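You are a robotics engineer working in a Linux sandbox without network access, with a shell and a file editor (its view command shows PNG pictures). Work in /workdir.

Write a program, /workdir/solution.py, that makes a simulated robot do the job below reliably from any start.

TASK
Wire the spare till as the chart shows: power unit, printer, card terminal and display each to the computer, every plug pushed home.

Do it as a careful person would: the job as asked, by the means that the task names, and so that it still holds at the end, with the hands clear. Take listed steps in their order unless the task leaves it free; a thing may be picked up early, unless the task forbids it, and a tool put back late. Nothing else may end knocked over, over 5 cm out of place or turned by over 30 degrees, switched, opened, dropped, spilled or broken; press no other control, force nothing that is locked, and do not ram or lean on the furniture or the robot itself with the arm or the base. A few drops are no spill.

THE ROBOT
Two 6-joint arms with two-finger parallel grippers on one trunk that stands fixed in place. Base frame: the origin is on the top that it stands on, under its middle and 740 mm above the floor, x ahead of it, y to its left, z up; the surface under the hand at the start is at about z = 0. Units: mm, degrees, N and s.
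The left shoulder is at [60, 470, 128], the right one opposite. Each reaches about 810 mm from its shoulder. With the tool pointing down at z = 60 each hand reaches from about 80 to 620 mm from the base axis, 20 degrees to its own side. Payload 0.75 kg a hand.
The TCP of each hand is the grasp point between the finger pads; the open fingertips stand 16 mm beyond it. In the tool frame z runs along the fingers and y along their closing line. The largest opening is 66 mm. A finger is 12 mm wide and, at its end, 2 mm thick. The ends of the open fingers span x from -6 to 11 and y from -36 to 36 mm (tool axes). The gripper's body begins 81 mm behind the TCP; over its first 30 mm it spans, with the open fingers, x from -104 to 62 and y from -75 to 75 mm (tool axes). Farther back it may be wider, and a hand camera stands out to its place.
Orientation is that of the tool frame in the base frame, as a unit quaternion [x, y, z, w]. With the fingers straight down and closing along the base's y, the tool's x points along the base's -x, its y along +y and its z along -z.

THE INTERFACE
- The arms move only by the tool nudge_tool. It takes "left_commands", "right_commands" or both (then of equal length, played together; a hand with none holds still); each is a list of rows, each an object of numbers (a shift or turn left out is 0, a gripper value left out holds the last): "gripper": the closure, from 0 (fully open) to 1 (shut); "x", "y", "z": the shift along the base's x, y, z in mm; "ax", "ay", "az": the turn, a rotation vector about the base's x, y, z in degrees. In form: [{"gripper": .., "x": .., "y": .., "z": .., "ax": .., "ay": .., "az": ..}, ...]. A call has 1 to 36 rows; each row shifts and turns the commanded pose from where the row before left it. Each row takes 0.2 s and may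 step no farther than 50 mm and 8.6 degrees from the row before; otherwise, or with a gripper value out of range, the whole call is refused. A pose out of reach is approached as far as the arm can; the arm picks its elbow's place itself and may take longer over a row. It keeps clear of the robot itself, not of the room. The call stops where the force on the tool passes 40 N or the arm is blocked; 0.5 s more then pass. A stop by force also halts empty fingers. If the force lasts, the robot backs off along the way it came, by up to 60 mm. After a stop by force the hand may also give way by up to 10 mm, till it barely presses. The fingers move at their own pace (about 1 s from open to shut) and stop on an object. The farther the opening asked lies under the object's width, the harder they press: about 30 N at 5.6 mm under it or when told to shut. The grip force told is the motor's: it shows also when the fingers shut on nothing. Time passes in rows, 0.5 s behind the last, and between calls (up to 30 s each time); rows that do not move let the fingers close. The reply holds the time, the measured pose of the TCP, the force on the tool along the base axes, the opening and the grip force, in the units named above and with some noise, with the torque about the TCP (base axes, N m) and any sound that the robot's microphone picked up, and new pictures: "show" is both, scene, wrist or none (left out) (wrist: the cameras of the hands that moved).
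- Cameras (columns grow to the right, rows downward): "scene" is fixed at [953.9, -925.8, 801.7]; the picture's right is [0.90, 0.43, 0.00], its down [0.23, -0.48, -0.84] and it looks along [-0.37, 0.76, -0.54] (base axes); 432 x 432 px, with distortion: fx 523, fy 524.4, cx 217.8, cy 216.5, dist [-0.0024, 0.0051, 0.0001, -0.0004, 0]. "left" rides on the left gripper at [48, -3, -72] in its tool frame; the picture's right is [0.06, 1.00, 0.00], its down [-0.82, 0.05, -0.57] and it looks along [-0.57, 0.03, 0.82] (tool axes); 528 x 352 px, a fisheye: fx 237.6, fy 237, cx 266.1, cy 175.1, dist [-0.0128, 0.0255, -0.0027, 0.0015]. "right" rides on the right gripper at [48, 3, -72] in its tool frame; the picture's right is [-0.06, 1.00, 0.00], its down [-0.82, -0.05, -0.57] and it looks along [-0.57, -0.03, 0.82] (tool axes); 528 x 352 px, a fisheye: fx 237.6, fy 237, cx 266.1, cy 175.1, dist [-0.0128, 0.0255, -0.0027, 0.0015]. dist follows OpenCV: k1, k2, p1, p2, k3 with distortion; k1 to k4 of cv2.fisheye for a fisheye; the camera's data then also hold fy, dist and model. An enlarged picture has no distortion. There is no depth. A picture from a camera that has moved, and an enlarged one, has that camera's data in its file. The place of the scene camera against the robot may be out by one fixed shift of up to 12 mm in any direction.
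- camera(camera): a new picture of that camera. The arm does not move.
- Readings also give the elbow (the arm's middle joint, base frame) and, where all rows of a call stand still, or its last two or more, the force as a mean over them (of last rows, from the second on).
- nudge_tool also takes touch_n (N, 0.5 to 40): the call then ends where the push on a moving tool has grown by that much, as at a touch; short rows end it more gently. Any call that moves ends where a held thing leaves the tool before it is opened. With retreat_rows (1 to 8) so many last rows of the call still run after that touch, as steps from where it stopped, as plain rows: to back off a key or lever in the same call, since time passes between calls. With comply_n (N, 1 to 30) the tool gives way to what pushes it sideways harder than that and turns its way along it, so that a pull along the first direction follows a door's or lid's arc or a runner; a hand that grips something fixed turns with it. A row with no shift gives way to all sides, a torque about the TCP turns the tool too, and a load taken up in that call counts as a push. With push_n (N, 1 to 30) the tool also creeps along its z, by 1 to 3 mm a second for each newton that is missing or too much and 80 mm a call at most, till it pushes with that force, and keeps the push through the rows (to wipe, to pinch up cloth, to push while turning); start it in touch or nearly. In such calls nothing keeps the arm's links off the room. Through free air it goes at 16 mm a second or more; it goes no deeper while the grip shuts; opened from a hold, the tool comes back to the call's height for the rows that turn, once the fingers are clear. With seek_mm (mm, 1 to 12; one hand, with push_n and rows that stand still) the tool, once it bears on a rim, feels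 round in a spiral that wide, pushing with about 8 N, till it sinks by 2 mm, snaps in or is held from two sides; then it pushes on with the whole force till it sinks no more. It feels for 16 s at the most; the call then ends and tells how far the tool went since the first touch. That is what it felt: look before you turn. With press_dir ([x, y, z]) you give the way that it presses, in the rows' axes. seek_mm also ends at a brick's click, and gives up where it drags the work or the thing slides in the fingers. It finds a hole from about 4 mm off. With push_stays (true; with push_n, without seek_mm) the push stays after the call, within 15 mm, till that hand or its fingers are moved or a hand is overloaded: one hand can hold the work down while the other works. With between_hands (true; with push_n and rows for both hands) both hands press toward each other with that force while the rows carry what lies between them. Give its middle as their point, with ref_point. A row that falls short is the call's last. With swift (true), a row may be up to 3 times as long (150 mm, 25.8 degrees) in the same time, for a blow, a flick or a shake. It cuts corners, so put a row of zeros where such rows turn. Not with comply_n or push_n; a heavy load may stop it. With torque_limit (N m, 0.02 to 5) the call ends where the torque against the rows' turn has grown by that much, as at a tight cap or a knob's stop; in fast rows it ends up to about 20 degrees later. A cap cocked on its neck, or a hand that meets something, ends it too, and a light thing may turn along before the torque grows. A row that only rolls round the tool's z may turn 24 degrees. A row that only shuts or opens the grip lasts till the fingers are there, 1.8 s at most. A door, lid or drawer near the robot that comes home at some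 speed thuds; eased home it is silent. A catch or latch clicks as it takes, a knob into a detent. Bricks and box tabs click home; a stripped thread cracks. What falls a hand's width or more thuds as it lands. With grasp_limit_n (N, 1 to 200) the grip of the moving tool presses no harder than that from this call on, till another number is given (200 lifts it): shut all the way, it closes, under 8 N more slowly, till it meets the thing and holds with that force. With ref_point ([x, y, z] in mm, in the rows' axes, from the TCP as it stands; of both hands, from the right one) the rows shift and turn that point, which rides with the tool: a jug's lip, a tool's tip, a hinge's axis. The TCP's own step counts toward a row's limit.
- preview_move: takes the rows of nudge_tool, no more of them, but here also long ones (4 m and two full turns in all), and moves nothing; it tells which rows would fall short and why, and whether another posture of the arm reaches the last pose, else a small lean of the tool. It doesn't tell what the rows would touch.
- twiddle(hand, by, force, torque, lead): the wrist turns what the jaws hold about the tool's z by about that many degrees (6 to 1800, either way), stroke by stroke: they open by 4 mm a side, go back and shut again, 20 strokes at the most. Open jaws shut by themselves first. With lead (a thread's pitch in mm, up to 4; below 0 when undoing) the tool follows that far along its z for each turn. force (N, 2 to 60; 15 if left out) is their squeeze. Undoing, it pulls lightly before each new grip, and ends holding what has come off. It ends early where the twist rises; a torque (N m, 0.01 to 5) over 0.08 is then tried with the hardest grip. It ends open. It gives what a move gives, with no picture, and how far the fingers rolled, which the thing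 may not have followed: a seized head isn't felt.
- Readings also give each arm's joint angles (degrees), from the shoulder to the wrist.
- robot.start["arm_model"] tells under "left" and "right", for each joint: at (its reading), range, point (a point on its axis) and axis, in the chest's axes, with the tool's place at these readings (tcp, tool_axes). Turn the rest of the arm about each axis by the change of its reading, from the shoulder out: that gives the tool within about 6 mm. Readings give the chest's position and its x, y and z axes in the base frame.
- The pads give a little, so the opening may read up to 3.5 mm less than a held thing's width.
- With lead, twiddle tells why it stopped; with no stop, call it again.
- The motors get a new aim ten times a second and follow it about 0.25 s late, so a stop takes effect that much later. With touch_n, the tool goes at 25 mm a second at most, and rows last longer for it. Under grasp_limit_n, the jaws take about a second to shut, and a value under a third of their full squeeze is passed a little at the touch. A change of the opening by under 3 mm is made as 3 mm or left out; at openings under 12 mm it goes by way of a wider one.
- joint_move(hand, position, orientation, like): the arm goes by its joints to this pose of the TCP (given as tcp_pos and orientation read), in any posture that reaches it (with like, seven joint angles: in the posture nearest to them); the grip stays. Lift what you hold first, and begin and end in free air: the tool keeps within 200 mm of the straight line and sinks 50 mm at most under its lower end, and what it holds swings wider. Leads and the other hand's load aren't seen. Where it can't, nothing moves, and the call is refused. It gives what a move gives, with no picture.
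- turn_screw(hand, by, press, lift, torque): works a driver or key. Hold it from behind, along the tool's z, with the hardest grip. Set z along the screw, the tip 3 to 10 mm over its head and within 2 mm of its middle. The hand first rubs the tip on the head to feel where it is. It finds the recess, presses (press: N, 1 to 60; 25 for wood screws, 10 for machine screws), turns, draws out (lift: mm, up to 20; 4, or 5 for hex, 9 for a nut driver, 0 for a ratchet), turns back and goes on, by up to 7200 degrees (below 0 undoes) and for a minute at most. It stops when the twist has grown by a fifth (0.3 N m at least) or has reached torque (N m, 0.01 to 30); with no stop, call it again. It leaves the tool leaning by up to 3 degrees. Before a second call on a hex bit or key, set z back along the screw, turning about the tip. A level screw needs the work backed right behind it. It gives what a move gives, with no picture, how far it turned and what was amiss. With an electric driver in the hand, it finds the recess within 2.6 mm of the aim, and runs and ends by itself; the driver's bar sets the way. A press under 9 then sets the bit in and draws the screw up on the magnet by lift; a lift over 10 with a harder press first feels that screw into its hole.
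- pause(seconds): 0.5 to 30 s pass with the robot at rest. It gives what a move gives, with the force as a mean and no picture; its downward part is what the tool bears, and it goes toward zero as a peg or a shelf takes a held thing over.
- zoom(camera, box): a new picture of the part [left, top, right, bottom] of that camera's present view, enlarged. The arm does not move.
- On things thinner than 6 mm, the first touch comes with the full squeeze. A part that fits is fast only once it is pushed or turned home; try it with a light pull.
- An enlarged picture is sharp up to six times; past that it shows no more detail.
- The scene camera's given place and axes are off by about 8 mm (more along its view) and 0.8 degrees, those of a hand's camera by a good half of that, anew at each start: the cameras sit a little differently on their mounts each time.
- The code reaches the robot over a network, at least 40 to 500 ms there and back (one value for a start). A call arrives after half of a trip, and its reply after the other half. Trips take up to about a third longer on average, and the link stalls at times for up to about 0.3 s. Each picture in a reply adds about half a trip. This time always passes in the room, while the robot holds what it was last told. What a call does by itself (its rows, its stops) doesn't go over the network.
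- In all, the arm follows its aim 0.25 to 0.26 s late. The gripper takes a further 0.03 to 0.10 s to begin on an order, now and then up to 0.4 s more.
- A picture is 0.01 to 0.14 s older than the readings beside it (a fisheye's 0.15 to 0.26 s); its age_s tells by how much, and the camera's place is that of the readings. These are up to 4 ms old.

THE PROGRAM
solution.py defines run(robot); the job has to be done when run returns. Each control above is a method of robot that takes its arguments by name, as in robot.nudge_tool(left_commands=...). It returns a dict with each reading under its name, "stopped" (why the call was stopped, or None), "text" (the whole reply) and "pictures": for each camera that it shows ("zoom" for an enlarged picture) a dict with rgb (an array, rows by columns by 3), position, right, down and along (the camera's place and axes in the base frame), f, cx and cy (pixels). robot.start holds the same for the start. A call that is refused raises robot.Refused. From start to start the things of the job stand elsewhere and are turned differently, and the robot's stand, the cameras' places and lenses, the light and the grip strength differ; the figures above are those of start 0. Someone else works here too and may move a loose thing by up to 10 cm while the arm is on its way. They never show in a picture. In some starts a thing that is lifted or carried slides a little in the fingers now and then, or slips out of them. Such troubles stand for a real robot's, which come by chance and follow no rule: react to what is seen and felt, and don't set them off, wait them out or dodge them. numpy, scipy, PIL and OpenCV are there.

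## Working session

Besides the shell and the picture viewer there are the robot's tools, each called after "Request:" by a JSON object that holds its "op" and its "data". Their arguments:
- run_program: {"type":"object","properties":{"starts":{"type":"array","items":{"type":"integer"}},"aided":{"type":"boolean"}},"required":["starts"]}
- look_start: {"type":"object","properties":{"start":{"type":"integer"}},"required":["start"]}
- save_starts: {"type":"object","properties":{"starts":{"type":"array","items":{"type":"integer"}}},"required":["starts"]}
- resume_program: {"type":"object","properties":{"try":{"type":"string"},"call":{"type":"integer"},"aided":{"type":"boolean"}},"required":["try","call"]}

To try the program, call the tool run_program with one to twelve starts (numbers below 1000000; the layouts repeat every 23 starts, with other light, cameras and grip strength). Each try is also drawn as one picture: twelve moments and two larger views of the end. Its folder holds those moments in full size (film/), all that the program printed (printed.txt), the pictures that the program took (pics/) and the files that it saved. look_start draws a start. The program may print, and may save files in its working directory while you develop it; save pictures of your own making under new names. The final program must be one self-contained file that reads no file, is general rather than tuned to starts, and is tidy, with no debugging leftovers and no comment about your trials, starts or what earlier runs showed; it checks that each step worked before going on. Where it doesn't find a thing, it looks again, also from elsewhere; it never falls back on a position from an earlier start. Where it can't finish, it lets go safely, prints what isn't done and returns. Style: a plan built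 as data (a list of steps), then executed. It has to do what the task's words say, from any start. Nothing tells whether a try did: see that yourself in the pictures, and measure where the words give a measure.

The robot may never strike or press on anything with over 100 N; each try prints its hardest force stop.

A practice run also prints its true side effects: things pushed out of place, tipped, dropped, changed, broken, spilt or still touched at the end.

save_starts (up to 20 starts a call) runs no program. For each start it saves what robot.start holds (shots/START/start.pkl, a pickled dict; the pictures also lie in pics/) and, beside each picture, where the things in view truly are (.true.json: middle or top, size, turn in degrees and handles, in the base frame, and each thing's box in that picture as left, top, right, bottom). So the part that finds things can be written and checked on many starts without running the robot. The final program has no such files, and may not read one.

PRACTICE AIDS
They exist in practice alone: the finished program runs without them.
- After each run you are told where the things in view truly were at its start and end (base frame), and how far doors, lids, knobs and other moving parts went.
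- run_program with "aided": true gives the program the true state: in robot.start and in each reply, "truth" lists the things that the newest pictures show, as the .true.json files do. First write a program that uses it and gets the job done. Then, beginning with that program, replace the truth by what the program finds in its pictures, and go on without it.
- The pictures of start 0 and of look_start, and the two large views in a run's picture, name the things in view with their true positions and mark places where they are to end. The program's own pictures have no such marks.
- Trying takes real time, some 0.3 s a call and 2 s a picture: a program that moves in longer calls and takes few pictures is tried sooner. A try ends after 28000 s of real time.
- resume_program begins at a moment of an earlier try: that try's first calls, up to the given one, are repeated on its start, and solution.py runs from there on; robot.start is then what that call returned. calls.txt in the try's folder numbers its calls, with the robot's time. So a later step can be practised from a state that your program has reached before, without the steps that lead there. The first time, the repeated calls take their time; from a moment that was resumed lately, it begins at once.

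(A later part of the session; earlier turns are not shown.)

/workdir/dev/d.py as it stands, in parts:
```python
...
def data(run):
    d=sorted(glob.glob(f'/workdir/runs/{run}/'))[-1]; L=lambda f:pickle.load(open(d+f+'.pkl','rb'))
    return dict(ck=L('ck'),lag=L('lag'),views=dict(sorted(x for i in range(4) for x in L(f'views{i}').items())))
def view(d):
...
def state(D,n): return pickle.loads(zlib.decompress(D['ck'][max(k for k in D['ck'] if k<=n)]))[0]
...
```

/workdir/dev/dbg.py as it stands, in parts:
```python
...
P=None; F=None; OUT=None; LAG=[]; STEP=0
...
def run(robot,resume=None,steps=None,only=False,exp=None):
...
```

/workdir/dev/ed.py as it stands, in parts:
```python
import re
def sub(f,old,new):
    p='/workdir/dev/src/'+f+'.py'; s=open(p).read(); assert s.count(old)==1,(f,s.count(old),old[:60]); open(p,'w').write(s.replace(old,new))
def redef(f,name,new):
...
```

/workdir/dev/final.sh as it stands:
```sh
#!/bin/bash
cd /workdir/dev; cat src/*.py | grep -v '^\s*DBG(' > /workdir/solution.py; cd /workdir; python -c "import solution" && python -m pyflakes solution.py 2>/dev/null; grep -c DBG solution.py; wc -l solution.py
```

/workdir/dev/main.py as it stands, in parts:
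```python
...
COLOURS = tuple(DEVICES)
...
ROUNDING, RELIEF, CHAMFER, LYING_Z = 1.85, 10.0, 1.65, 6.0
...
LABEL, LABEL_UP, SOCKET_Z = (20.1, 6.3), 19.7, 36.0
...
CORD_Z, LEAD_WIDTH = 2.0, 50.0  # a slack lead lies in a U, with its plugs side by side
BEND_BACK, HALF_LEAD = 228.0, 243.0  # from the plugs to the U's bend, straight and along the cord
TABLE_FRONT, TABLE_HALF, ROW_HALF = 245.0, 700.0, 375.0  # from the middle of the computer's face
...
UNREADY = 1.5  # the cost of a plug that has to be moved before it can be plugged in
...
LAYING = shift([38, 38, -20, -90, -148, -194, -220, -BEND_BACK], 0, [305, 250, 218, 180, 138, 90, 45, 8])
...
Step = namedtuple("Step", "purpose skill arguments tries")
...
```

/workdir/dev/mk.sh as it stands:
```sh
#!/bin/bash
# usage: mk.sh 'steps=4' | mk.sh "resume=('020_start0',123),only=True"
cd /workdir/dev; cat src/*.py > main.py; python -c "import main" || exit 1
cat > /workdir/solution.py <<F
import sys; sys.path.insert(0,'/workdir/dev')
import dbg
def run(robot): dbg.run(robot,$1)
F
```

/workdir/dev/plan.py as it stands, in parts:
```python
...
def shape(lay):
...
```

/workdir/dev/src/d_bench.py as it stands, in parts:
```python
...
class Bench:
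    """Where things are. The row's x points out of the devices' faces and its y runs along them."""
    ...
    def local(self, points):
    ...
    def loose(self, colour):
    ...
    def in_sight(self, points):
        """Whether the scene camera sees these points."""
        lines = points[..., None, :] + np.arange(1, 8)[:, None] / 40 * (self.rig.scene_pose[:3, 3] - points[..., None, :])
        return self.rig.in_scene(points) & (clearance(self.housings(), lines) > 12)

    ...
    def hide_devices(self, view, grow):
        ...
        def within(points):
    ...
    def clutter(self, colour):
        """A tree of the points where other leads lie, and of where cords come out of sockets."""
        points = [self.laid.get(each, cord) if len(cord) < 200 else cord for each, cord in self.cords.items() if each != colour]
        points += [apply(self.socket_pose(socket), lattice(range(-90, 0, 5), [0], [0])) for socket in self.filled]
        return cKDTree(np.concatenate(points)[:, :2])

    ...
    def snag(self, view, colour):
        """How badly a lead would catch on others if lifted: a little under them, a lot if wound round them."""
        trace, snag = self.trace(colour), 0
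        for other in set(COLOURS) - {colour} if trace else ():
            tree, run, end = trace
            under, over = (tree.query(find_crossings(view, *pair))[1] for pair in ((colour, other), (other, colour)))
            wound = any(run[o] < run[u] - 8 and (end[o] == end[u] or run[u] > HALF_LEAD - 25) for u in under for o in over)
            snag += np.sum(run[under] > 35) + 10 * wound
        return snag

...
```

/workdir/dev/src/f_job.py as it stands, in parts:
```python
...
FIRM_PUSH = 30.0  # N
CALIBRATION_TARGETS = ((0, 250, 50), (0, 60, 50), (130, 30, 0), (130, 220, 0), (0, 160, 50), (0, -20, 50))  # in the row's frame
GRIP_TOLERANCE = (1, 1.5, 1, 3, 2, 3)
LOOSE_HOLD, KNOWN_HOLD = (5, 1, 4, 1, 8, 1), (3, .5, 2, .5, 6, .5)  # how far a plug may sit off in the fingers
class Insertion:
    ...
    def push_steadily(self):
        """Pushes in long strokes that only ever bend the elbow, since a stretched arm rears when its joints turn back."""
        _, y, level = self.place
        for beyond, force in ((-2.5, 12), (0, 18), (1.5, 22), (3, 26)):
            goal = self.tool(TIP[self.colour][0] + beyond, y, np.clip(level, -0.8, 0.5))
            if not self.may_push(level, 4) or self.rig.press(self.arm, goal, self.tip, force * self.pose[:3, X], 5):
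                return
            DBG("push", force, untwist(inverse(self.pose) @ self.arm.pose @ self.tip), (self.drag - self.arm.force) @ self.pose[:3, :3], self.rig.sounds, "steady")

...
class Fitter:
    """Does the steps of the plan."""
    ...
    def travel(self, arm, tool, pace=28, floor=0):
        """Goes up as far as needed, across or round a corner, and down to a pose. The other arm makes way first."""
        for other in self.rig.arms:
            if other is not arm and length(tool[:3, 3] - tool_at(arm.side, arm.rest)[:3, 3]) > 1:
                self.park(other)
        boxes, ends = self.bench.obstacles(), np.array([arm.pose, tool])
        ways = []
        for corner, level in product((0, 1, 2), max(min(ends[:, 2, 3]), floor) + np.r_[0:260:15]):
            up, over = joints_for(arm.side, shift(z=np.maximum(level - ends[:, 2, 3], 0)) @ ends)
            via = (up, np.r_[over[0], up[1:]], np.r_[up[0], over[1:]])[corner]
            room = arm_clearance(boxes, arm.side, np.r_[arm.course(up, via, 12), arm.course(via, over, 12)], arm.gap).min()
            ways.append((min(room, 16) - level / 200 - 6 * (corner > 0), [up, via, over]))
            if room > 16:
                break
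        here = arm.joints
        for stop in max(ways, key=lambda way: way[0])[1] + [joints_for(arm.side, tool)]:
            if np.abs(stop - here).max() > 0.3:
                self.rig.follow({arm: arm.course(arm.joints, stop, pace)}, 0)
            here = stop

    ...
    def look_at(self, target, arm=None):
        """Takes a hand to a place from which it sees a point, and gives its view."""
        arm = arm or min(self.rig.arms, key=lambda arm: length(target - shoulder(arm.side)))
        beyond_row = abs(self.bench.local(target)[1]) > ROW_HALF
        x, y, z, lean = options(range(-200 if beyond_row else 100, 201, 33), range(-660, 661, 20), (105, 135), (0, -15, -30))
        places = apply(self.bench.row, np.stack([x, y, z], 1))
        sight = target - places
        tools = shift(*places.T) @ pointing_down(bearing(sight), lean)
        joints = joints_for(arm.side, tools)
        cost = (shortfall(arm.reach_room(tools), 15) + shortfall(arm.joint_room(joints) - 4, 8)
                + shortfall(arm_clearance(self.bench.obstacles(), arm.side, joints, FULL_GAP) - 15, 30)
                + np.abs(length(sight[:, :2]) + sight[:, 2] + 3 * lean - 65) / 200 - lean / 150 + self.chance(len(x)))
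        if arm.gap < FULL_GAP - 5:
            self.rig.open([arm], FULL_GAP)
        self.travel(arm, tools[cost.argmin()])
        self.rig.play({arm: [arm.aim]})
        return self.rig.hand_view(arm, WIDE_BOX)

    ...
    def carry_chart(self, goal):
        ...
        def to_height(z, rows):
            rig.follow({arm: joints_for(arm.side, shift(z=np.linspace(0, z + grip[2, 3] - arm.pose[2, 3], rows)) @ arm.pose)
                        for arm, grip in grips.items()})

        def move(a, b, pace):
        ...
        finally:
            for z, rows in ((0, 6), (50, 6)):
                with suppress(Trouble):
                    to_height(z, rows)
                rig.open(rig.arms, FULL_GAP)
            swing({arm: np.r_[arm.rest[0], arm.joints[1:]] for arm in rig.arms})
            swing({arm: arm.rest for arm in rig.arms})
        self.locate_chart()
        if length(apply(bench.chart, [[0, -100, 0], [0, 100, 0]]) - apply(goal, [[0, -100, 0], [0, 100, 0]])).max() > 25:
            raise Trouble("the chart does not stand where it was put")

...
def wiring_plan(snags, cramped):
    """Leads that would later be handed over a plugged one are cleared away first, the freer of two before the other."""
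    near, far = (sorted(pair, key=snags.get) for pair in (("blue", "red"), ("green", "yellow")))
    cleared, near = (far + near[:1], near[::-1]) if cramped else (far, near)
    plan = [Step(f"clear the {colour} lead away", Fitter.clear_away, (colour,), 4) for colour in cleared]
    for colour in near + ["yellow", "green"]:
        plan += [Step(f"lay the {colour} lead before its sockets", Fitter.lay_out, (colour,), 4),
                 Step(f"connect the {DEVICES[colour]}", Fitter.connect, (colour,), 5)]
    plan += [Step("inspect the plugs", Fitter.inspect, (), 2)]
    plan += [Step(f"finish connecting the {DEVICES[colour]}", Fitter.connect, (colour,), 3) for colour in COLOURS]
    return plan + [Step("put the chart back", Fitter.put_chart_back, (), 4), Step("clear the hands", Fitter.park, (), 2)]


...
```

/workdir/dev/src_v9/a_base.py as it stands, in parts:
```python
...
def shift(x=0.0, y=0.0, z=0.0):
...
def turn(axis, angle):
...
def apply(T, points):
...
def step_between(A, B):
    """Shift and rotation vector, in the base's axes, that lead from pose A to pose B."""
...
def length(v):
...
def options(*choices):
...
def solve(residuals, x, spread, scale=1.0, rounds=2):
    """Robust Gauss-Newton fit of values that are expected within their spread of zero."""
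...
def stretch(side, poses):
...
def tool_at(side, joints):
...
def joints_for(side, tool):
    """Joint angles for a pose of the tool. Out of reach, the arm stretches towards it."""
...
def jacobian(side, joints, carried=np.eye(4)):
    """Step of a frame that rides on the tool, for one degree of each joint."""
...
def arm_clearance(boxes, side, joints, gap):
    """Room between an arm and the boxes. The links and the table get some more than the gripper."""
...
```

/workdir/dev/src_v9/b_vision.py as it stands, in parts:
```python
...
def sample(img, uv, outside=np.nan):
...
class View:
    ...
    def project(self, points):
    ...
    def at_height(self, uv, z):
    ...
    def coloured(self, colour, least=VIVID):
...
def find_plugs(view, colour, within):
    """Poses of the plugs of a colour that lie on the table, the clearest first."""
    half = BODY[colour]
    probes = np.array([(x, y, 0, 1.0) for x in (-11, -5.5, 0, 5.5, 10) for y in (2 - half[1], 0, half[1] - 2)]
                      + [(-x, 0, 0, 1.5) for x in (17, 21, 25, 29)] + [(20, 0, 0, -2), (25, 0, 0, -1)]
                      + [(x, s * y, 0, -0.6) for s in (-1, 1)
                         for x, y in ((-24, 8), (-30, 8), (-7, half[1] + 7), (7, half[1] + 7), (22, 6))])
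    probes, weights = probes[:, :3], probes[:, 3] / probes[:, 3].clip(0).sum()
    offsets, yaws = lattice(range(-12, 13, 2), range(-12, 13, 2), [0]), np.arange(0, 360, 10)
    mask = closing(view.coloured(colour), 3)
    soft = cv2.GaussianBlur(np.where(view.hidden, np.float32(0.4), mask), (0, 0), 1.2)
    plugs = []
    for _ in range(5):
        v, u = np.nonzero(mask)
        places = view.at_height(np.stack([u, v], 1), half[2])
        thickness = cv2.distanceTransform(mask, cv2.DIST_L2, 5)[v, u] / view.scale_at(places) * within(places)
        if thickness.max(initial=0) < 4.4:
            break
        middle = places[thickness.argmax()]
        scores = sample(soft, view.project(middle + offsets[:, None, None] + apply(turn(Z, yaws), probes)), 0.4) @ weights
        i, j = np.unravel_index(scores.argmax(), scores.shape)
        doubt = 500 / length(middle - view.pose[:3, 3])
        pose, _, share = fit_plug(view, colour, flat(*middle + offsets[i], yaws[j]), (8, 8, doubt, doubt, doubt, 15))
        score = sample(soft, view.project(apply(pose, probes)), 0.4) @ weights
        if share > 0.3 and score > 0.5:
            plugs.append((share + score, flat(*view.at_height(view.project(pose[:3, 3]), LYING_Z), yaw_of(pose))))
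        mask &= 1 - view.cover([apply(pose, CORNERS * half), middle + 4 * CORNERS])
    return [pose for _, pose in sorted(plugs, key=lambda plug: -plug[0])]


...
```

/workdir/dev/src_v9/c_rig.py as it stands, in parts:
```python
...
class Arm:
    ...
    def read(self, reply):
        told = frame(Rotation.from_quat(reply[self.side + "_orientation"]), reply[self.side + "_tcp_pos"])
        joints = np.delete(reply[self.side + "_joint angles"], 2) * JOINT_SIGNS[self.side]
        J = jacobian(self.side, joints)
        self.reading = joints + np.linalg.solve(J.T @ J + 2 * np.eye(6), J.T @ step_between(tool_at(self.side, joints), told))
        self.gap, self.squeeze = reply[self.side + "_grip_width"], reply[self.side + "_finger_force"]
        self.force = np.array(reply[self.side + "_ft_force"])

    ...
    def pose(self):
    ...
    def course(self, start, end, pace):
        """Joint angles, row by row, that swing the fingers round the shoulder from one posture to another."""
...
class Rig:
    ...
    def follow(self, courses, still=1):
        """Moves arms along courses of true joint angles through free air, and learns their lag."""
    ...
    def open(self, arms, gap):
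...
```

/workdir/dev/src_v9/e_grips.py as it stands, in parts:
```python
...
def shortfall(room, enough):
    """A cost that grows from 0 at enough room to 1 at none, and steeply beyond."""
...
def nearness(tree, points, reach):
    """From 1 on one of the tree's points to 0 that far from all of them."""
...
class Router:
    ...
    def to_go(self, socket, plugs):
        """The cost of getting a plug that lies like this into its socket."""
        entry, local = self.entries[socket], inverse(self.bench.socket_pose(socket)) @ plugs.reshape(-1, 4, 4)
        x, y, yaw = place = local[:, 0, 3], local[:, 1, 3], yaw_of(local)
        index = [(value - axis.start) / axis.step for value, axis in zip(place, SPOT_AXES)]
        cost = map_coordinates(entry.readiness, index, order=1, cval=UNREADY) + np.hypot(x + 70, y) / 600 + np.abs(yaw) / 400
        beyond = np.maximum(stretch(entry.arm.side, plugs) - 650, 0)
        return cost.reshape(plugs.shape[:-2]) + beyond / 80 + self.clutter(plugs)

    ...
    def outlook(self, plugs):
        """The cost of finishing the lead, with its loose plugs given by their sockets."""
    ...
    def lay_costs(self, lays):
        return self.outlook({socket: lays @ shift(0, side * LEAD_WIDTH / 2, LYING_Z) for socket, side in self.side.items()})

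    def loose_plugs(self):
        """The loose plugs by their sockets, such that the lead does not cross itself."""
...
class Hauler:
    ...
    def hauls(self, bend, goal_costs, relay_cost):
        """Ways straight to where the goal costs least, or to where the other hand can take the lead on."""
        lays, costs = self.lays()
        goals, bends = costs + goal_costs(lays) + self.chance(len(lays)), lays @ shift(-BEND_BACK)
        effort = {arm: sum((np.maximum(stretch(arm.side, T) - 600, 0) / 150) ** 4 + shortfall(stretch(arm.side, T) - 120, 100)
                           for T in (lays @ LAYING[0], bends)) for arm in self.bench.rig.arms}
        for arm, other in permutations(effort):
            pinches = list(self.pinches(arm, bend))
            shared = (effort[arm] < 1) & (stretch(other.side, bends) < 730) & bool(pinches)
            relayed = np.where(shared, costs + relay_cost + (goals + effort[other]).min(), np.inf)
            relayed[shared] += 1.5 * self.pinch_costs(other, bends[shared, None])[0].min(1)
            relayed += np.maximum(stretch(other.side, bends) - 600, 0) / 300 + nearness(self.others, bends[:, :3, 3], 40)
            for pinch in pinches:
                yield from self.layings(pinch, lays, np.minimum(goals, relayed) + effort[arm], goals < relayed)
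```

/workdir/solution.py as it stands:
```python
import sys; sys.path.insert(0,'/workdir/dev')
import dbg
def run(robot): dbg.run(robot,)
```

```bash
cd /workdir/dev; cat > e.py <<'E'
from ed import *
sub('b_vision','''        scores = sample(soft, view.project(middle + offsets[:, None, None] + apply(turn(Z, yaws), probes)), 0.4) @ weights
''','''        probed = middle + offsets[:, None, None] + apply(turn(Z, yaws), probes)
        scores = sample(soft, view.project(probed), 0.4) @ weights
''')
sub('c_rig','''        J = jacobian(self.side, joints)
        self.reading = joints + np.linalg.solve(J.T @ J + 2 * np.eye(6), J.T @ step_between(tool_at(self.side, joints), told))
''','''        J, miss = jacobian(self.side, joints), step_between(tool_at(self.side, joints), told)
        self.reading = joints + np.linalg.solve(J.T @ J + 2 * np.eye(6), J.T @ miss)
''')
sub('d_bench','''        lines = points[..., None, :] + np.arange(1, 8)[:, None] / 40 * (self.rig.scene_pose[:3, 3] - points[..., None, :])
''','''        starts = points[..., None, :]
        lines = starts + np.arange(1, 8)[:, None] / 40 * (self.rig.scene_pose[:3, 3] - starts)
''')
sub('d_bench','''        points = [self.laid.get(each, cord) if len(cord) < 200 else cord for each, cord in self.cords.items() if each != colour]
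''','''        points = [self.laid.get(each, cord) if len(cord) < 200 else cord
                  for each, cord in self.cords.items() if each != colour]
''')
sub('d_bench','''            wound = any(run[o] < run[u] - 8 and (end[o] == end[u] or run[u] > HALF_LEAD - 25) for u in under for o in over)
''','''            wound = any(run[o] < run[u] - 8 and (end[o] == end[u] or run[u] > HALF_LEAD - 25)
                        for u, o in product(under, over))
''')
sub('e_grips','''        cost = map_coordinates(entry.readiness, index, order=1, cval=UNREADY) + np.hypot(x + 70, y) / 600 + np.abs(yaw) / 400
''','''        cost = map_coordinates(entry.readiness, index, order=1, cval=UNREADY)
        cost += np.hypot(x + 70, y) / 600 + np.abs(yaw) / 400
''')
sub('e_grips','''        return self.outlook({socket: lays @ shift(0, side * LEAD_WIDTH / 2, LYING_Z) for socket, side in self.side.items()})
''','''        return self.outlook({socket: lays @ shift(0, side * LEAD_WIDTH / 2, LYING_Z)
                             for socket, side in self.side.items()})
''')
sub('e_grips','''        effort = {arm: sum((np.maximum(stretch(arm.side, T) - 600, 0) / 150) ** 4 + shortfall(stretch(arm.side, T) - 120, 100)
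                           for T in (lays @ LAYING[0], bends)) for arm in self.bench.rig.arms}
''','''        spans = {arm: stretch(arm.side, np.array([lays @ LAYING[0], bends])) for arm in self.bench.rig.arms}
        effort = {arm: ((np.maximum(span - 600, 0) / 150) ** 4 + shortfall(span - 120, 100)).sum(0)
                  for arm, span in spans.items()}
''')
sub('e_grips','''            relayed += np.maximum(stretch(other.side, bends) - 600, 0) / 300 + nearness(self.others, bends[:, :3, 3], 40)
''','''            relayed += np.maximum(stretch(other.side, bends) - 600, 0) / 300
            relayed += nearness(self.others, bends[:, :3, 3], 40)
''')
sub('f_job','''CALIBRATION_TARGETS = ((0, 250, 50), (0, 60, 50), (130, 30, 0), (130, 220, 0), (0, 160, 50), (0, -20, 50))  # in the row's frame
''','''# What each hand looks at to learn its errors, in the row's frame and on its own side.
CALIBRATION_TARGETS = ((0, 250, 50), (0, 60, 50), (130, 30, 0), (130, 220, 0), (0, 160, 50), (0, -20, 50))
''')
sub('f_job','''"""Pushes in long strokes that only ever bend the elbow, since a stretched arm rears when its joints turn back."""''',
'''"""Pushes in long strokes that only bend the elbow, since a stretched arm rears when its joints turn back."""''')
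sub('f_job','''            room = arm_clearance(boxes, arm.side, np.r_[arm.course(up, via, 12), arm.course(via, over, 12)], arm.gap).min()
''','''            passed = np.r_[arm.course(up, via, 12), arm.course(via, over, 12)]
            room = arm_clearance(boxes, arm.side, passed, arm.gap).min()
''')
sub('f_job','''        beyond_row = abs(self.bench.local(target)[1]) > ROW_HALF
        x, y, z, lean = options(range(-200 if beyond_row else 100, 201, 33), range(-660, 661, 20), (105, 135), (0, -15, -30))
''','''        back = -200 if abs(self.bench.local(target)[1]) > ROW_HALF else 100
        x, y, z, lean = options(range(back, 201, 33), range(-660, 661, 20), (105, 135), (0, -15, -30))
''')
sub('f_job','''            rig.follow({arm: joints_for(arm.side, shift(z=np.linspace(0, z + grip[2, 3] - arm.pose[2, 3], rows)) @ arm.pose)
                        for arm, grip in grips.items()})
''','''            rises = {arm: np.linspace(0, z + grip[2, 3] - arm.pose[2, 3], rows) for arm, grip in grips.items()}
            rig.follow({arm: joints_for(arm.side, shift(z=rise) @ arm.pose) for arm, rise in rises.items()})
''')
sub('f_job','''        if length(apply(bench.chart, [[0, -100, 0], [0, 100, 0]]) - apply(goal, [[0, -100, 0], [0, 100, 0]])).max() > 25:
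''','''        feet = [[0, -100, 0], [0, 100, 0]]
        if length(apply(bench.chart, feet) - apply(goal, feet)).max() > 25:
''')
sub('f_job','''    return plan + [Step("put the chart back", Fitter.put_chart_back, (), 4), Step("clear the hands", Fitter.park, (), 2)]
''','''    plan += [Step("put the chart back", Fitter.put_chart_back, (), 4), Step("clear the hands", Fitter.park, (), 2)]
    return plan
''')
E
python e.py; awk 'length>120 && !/DBG/{print FILENAME":"FNR": "$0}' src/*.py; ./final.sh
cat > un.py <<'E'
import ast,re,collections
s=open('/workdir/solution.py').read(); t=ast.parse(s)
names=collections.Counter(re.findall(r'[A-Za-z_]\w*',s))
for n in ast.walk(t):
    if isinstance(n,(ast.FunctionDef,ast.ClassDef)) and names[n.name]<2: print('unused def',n.name)
    if isinstance(n,(ast.Import,ast.ImportFrom)):
        for a in n.names:
            if names[a.asname or a.name]<2: print('unused import',a.name)
    if isinstance(n,ast.FunctionDef):
        st={x.id for x in ast.walk(n) if isinstance(x,ast.Name) and isinstance(x.ctx,ast.Store)}|{a.arg for a in n.args.args}
        ld={x.id for x in ast.walk(n) if isinstance(x,ast.Name) and isinstance(x.ctx,ast.Load)}
        if st-ld-{'_','self'}: print(n.name,st-ld-{'_','self'})
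ld={x.id for x in ast.walk(t) if isinstance(x,ast.Name) and isinstance(x.ctx,ast.Load)}
for n in t.body:
    if isinstance(n,ast.Assign):
        for x in ast.walk(n):
            if isinstance(x,ast.Name) and isinstance(x.ctx,ast.Store) and x.id not in ld: print('unused const',x.id)
la={x.attr for x in ast.walk(t) if isinstance(x,ast.Attribute) and isinstance(x.ctx,ast.Load)}
print({x.attr for x in ast.walk(t) if isinstance(x,ast.Attribute) and isinstance(x.ctx,ast.Store)}-la)
for c in t.body:
    if isinstance(c,ast.ClassDef):
        for f in c.body:
            if isinstance(f,ast.FunctionDef) and f.name not in la and f.name!='__init__': print('unused method',c.name,f.name)
    if isinstance(c,ast.FunctionDef) and c.name not in ld: print('unused',c.name)
E
python un.py; cat dbg.py
```

```text
0
2306 solution.py
set()
"""dev wrapper: logging, checkpoints"""
import sys,os,pickle,zlib,time,traceback,glob,json,numpy as np,cv2
import main as M
np.set_printoptions(precision=1,suppress=True,linewidth=200)
class Proxy:
    def __init__(s,robot,n=0): s._r=robot; s.start=robot.start; s.Refused=robot.Refused; s.n=n; s.last=robot.start; s.truth=None
    def __getattr__(s,name):
        f=getattr(s._r,name)
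        def g(**k):
            try: r=f(**k)
            except s.Refused as e: log('REFUSED',name,str(e)[:200]); raise
            s.n+=1
            if s.n>1800: raise SystemError('cap')
            if 'clock' in r: s.last=r
            if r.get('truth') and r.get('pictures'): s.truth=r['truth']
            if r.get('stopped') or r.get('heard'): log('  !',r.get('stopped') or '',r.get('heard',''))
            return r
        return g
P=None; F=None; OUT=None; LAG=[]; STEP=0
def fmt(a):
    if isinstance(a,np.ndarray) and a.shape==(4,4): return str(np.r_[a[:3,3],M.Rotation.from_matrix(a[:3,:3]).as_euler('xyz',degrees=True)])
    if isinstance(a,M.Arm): return a.side
    if isinstance(a,(float,np.floating)): return '%.2f'%a
    if isinstance(a,(list,tuple)): return '('+' '.join(map(fmt,a))+')'
    return str(a)
def log(*a):
    OUT.write('%d t%.0f '%(P.n,P.last.get('clock',0))+' '.join(' '.join(map(fmt,a)).split())+'\n'); OUT.flush()
M.DBG=log; M.print=lambda *a:log('PRINT',*a)
def hook(obj,name,before=None,after=None):
    f=getattr(obj,name)
    def g(*a,**k):
        if before: before(*a,**k)
        r=f(*a,**k)
        if after: after(r,*a,**k)
        return r
    g.__name__=name; setattr(obj,name,g)
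def saveview(v,name):
    cv2.imwrite(f'w{P.n:04d}_{name}.jpg',np.clip(v.img,0,255).astype(np.uint8)[...,::-1],[cv2.IMWRITE_JPEG_QUALITY,94,cv2.IMWRITE_JPEG_SAMPLING_FACTOR,cv2.IMWRITE_JPEG_SAMPLING_FACTOR_444])
    VIEWS[P.n]=dict(name=name,focal=v.focal,centre=v.centre,pose=v.pose,jpg=open(f'w{P.n:04d}_{name}.jpg','rb').read(),hidden=cv2.imencode('.png',v.hidden)[1]); os.remove(f'w{P.n:04d}_{name}.jpg')
VIEWS={}; CK={}
def checkpoint(what,*args):
    if "haul" in vars(F): return
    r=F.rig.robot; F.rig.robot=None
    CK[P.n]=zlib.compress(pickle.dumps((F,STEP,what,args)),1); F.rig.robot=r; log('CK',what)
def blank(p): return {**p,'rgb':np.zeros_like(p['rgb'])}
def truth(c):
    return [np.r_[t['centre'],M.wrap(t['yaw']+90),t.get('tilt',0)] for t in (P.truth or []) if t['name']==c+' plug']
def holdfmt(h):
    p=M.apply(h,M.PAD[:3,3]); return np.r_[p,np.degrees(np.arctan2(-h[0,2],-h[2,2])),np.degrees(h[1,2]),np.degrees(h[1,0])]
def note(kind):
    def after(r,view,*a,**k):
        if P.n in VIEWS: VIEWS[P.n].setdefault('fits',[]).append((kind,a,r))
    return after
hook(M.Rig,'hand_view',after=lambda v,rig,arm,box:(saveview(v,arm.side),VIEWS[P.n].update(tool=arm.pose,gap=arm.gap)))
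hook(M.Rig,'scene_view',after=lambda v,*a:saveview(v,'scene'))
hook(M.Rig,'follow',before=lambda rig,c,*a:LAG.append({arm.side:[arm.reading] for arm in c}),after=lambda r,rig,c,*a:[LAG[-1][arm.side].extend([arm.reading,arm.aim,np.array(c[arm])[-2:]-arm.offsets,arm.lag.copy(),P.n]) for arm in c])
WR=[]
hook(M.Rig,'call',after=lambda r,rig,c,**k:WR.append((P.n,c,r['stopped'],{a.side:(a.reading,a.aim.copy(),np.r_[a.force,r[a.side+'_ft_torque']],a.side+'_commands' in k or k.get('hand')==a.side,k.get('like')) for a in rig.arms})))
hook(M,'refine_plug',after=note('plug')); hook(M,'fit_socket',after=note('socket'))
exec(open('/workdir/dev/hooks.py').read())
def run(robot,resume=None,steps=None,only=False,exp=None):
    global P,F,OUT,STEP
    OUT=open('log.txt','w'); P=Proxy(robot); t0=time.time(); c0=time.process_time(); first=0
    try:
        if resume:
            d,n=resume; F,STEP,what,args=pickle.loads(zlib.decompress(pickle.load(open(glob.glob(f'/workdir/runs/{d}/ck.pkl')[0],'rb'))[n])); P.n=n; F.rig.robot=P; first=STEP
            globals()['ARGS']=args; vars(F).setdefault('doubtful',set())
            if what!='step' and not exp:
                try: getattr(F,what)(*args); first+=1
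                except M.Trouble as t: log('PRINT trouble',t); F.let_go()
        else:
            F=M.Fitter(P); F.rig.scene=blank(F.rig.scene)
            for arm in F.rig.arms: arm.lens=blank(arm.lens)
        for STEP in range(first,0 if only else steps or 22):
            plan=M.SURVEY+M.wiring_plan(F.snags,STEP>3 and F.bench.cramped)
            if STEP>=len(plan): break
            log('== STEP',STEP,plan[STEP][0]); checkpoint('step')
            if not F.attempt(*plan[STEP]): log('PRINT Not done')
        if exp: exec(open('/workdir/dev/'+exp).read(),{**vars(M),'F':F,'log':log,'truth':truth,'P':P})
        if not only: F.park(*F.rig.arms); F.bench.table_view()
    except Exception: log(traceback.format_exc())
    log('END real %.0f cpu %.0f filled %d'%(time.time()-t0,time.process_time()-c0,len(F.bench.filled)))
    pickle.dump(WR,open('wr.pkl','wb')); pickle.dump(CK,open('ck.pkl','wb')); pickle.dump(LAG,open('lag.pkl','wb')); N=list(VIEWS)
    for i in range(4): pickle.dump({n:VIEWS[n] for n in N[i::4]},open(f'views{i}.pkl','wb'))
```

```bash
cd /workdir/dev; ./mk.sh ''; cat > t3.py <<'E'
from d import *
M.DBG=lambda *a:None
from multiprocessing import Pool
new=Bench.cord_points
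def old(self, view, colour, within):
    uv = np.argwhere(view.coloured(colour))[:, ::-1]
    points = view.at_height(uv, CORD_Z)
    for _ in range(0 if self.loose(colour) else 4):
        points = view.at_height(uv, np.interp(self.local(points)[:, :1], (45, 170), (SOCKET_Z, CORD_Z)))
    return 2 * np.unique((points[within(points)] / 2).round(), axis=0)
def one(run):
    out=[]; D=data(run.split('/')[-1])
    for n,d in D['views'].items():
        if d['name']!='scene' or n<90: continue
        b=state(D,n+3).bench; v=view(d); b.hide_devices(v,5)
        for c in COLOURS:
            a,o=new(b,v,c,b.on_table),old(b,v,c,b.on_table)
            assert a.shape[1:]==(3,)
            if len(o)-len(a)>20: out.append((run[-12:],n,c,len(o),len(a)))
    return out
runs=sorted(glob.glob('/workdir/runs/058_start*'))
with Pool(2) as P:
    for o in P.map(one,runs): print(len(o),o[:4])
E
time python t3.py; cat hooks.py | head -40
```

```text
0 []
0 []
13 [('058_start249', 149, 'yellow', 1467, 1393), ('058_start249', 182, 'yellow', 1415, 1393), ('058_start249', 214, 'yellow', 1382, 1359), ('058_start249', 277, 'yellow', 1431, 1409)]
0 []
0 []
0 []
0 []
0 []
0 []
0 []
0 []
0 []
xyy=lambda p:np.r_[p[:2,3],M.yaw_of(p)%360].round()
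hook(M,'refine_plug',after=lambda r,*a:log('  plugfit',r))
hook(M,'fit_socket',after=lambda r,*a:log('  socketfit',r))
hook(M,'fit_mount',after=lambda r,m,s:log('  mount',M.untwist(M.inverse(m)@r)))
hook(M.Bench,'calibrate',after=lambda r,b:log('  cal',len(b.sightings),b.errors[:18],np.r_[b.row[:2,3],M.yaw_of(b.row)],np.array([y for s,y in b.along.items() if s.device!='computer'])))
hook(M.Bench,'note_leads',after=lambda r,b,v,c,s:log('  survey',c,[xyy(p) for p in b.plugs],[len(x) for x in b.cords.values()]))
hook(M.Fitter,'locate_chart',after=lambda r,f,*a:log('  chart',f.bench.chart))
hook(M.Fitter,'find_lead',after=lambda r,f,c,*a:checkpoint('step'))
hook(M.Fitter,'look_at',before=lambda f,t,*a:log('LOOK',t))
hook(M.Fitter,'pick',before=lambda f,arm,c,p,g:log('PICK',arm,c,xyy(p),np.array(g)))
hook(M.Fitter,'haul',before=lambda f,c,h:log('HAUL',h.pinch.arm,c,h.cost,h.pinch.cost,h.pinch.spot[:2],np.array(h.pinch[3:6]),'to','TUG' if h.lay is None else xyy(h.lay),h.final))
hook(M,'see_hold',after=lambda r,rig,arm,c,*a:log('  hold',holdfmt(r),'gap',arm.gap,truth(c)))
hook(M.Fitter,'put_down',before=lambda f,arm,t:log('PUT',arm,t))
hook(M.Fitter,'plug_in',before=lambda f,arm,s,h:(log('PLUG',arm,s),checkpoint('plug_in',arm,s,h)))
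hook(M.Insertion,'withdraw',after=lambda r,i:log('withdraw',r,i.place))
real	1m31.137s
user	2m11.325s
sys	0m39.882s
```

```bash
cd /workdir/dev; cp -r src src_v10; ./final.sh
```

```text
0
2306 solution.py
```

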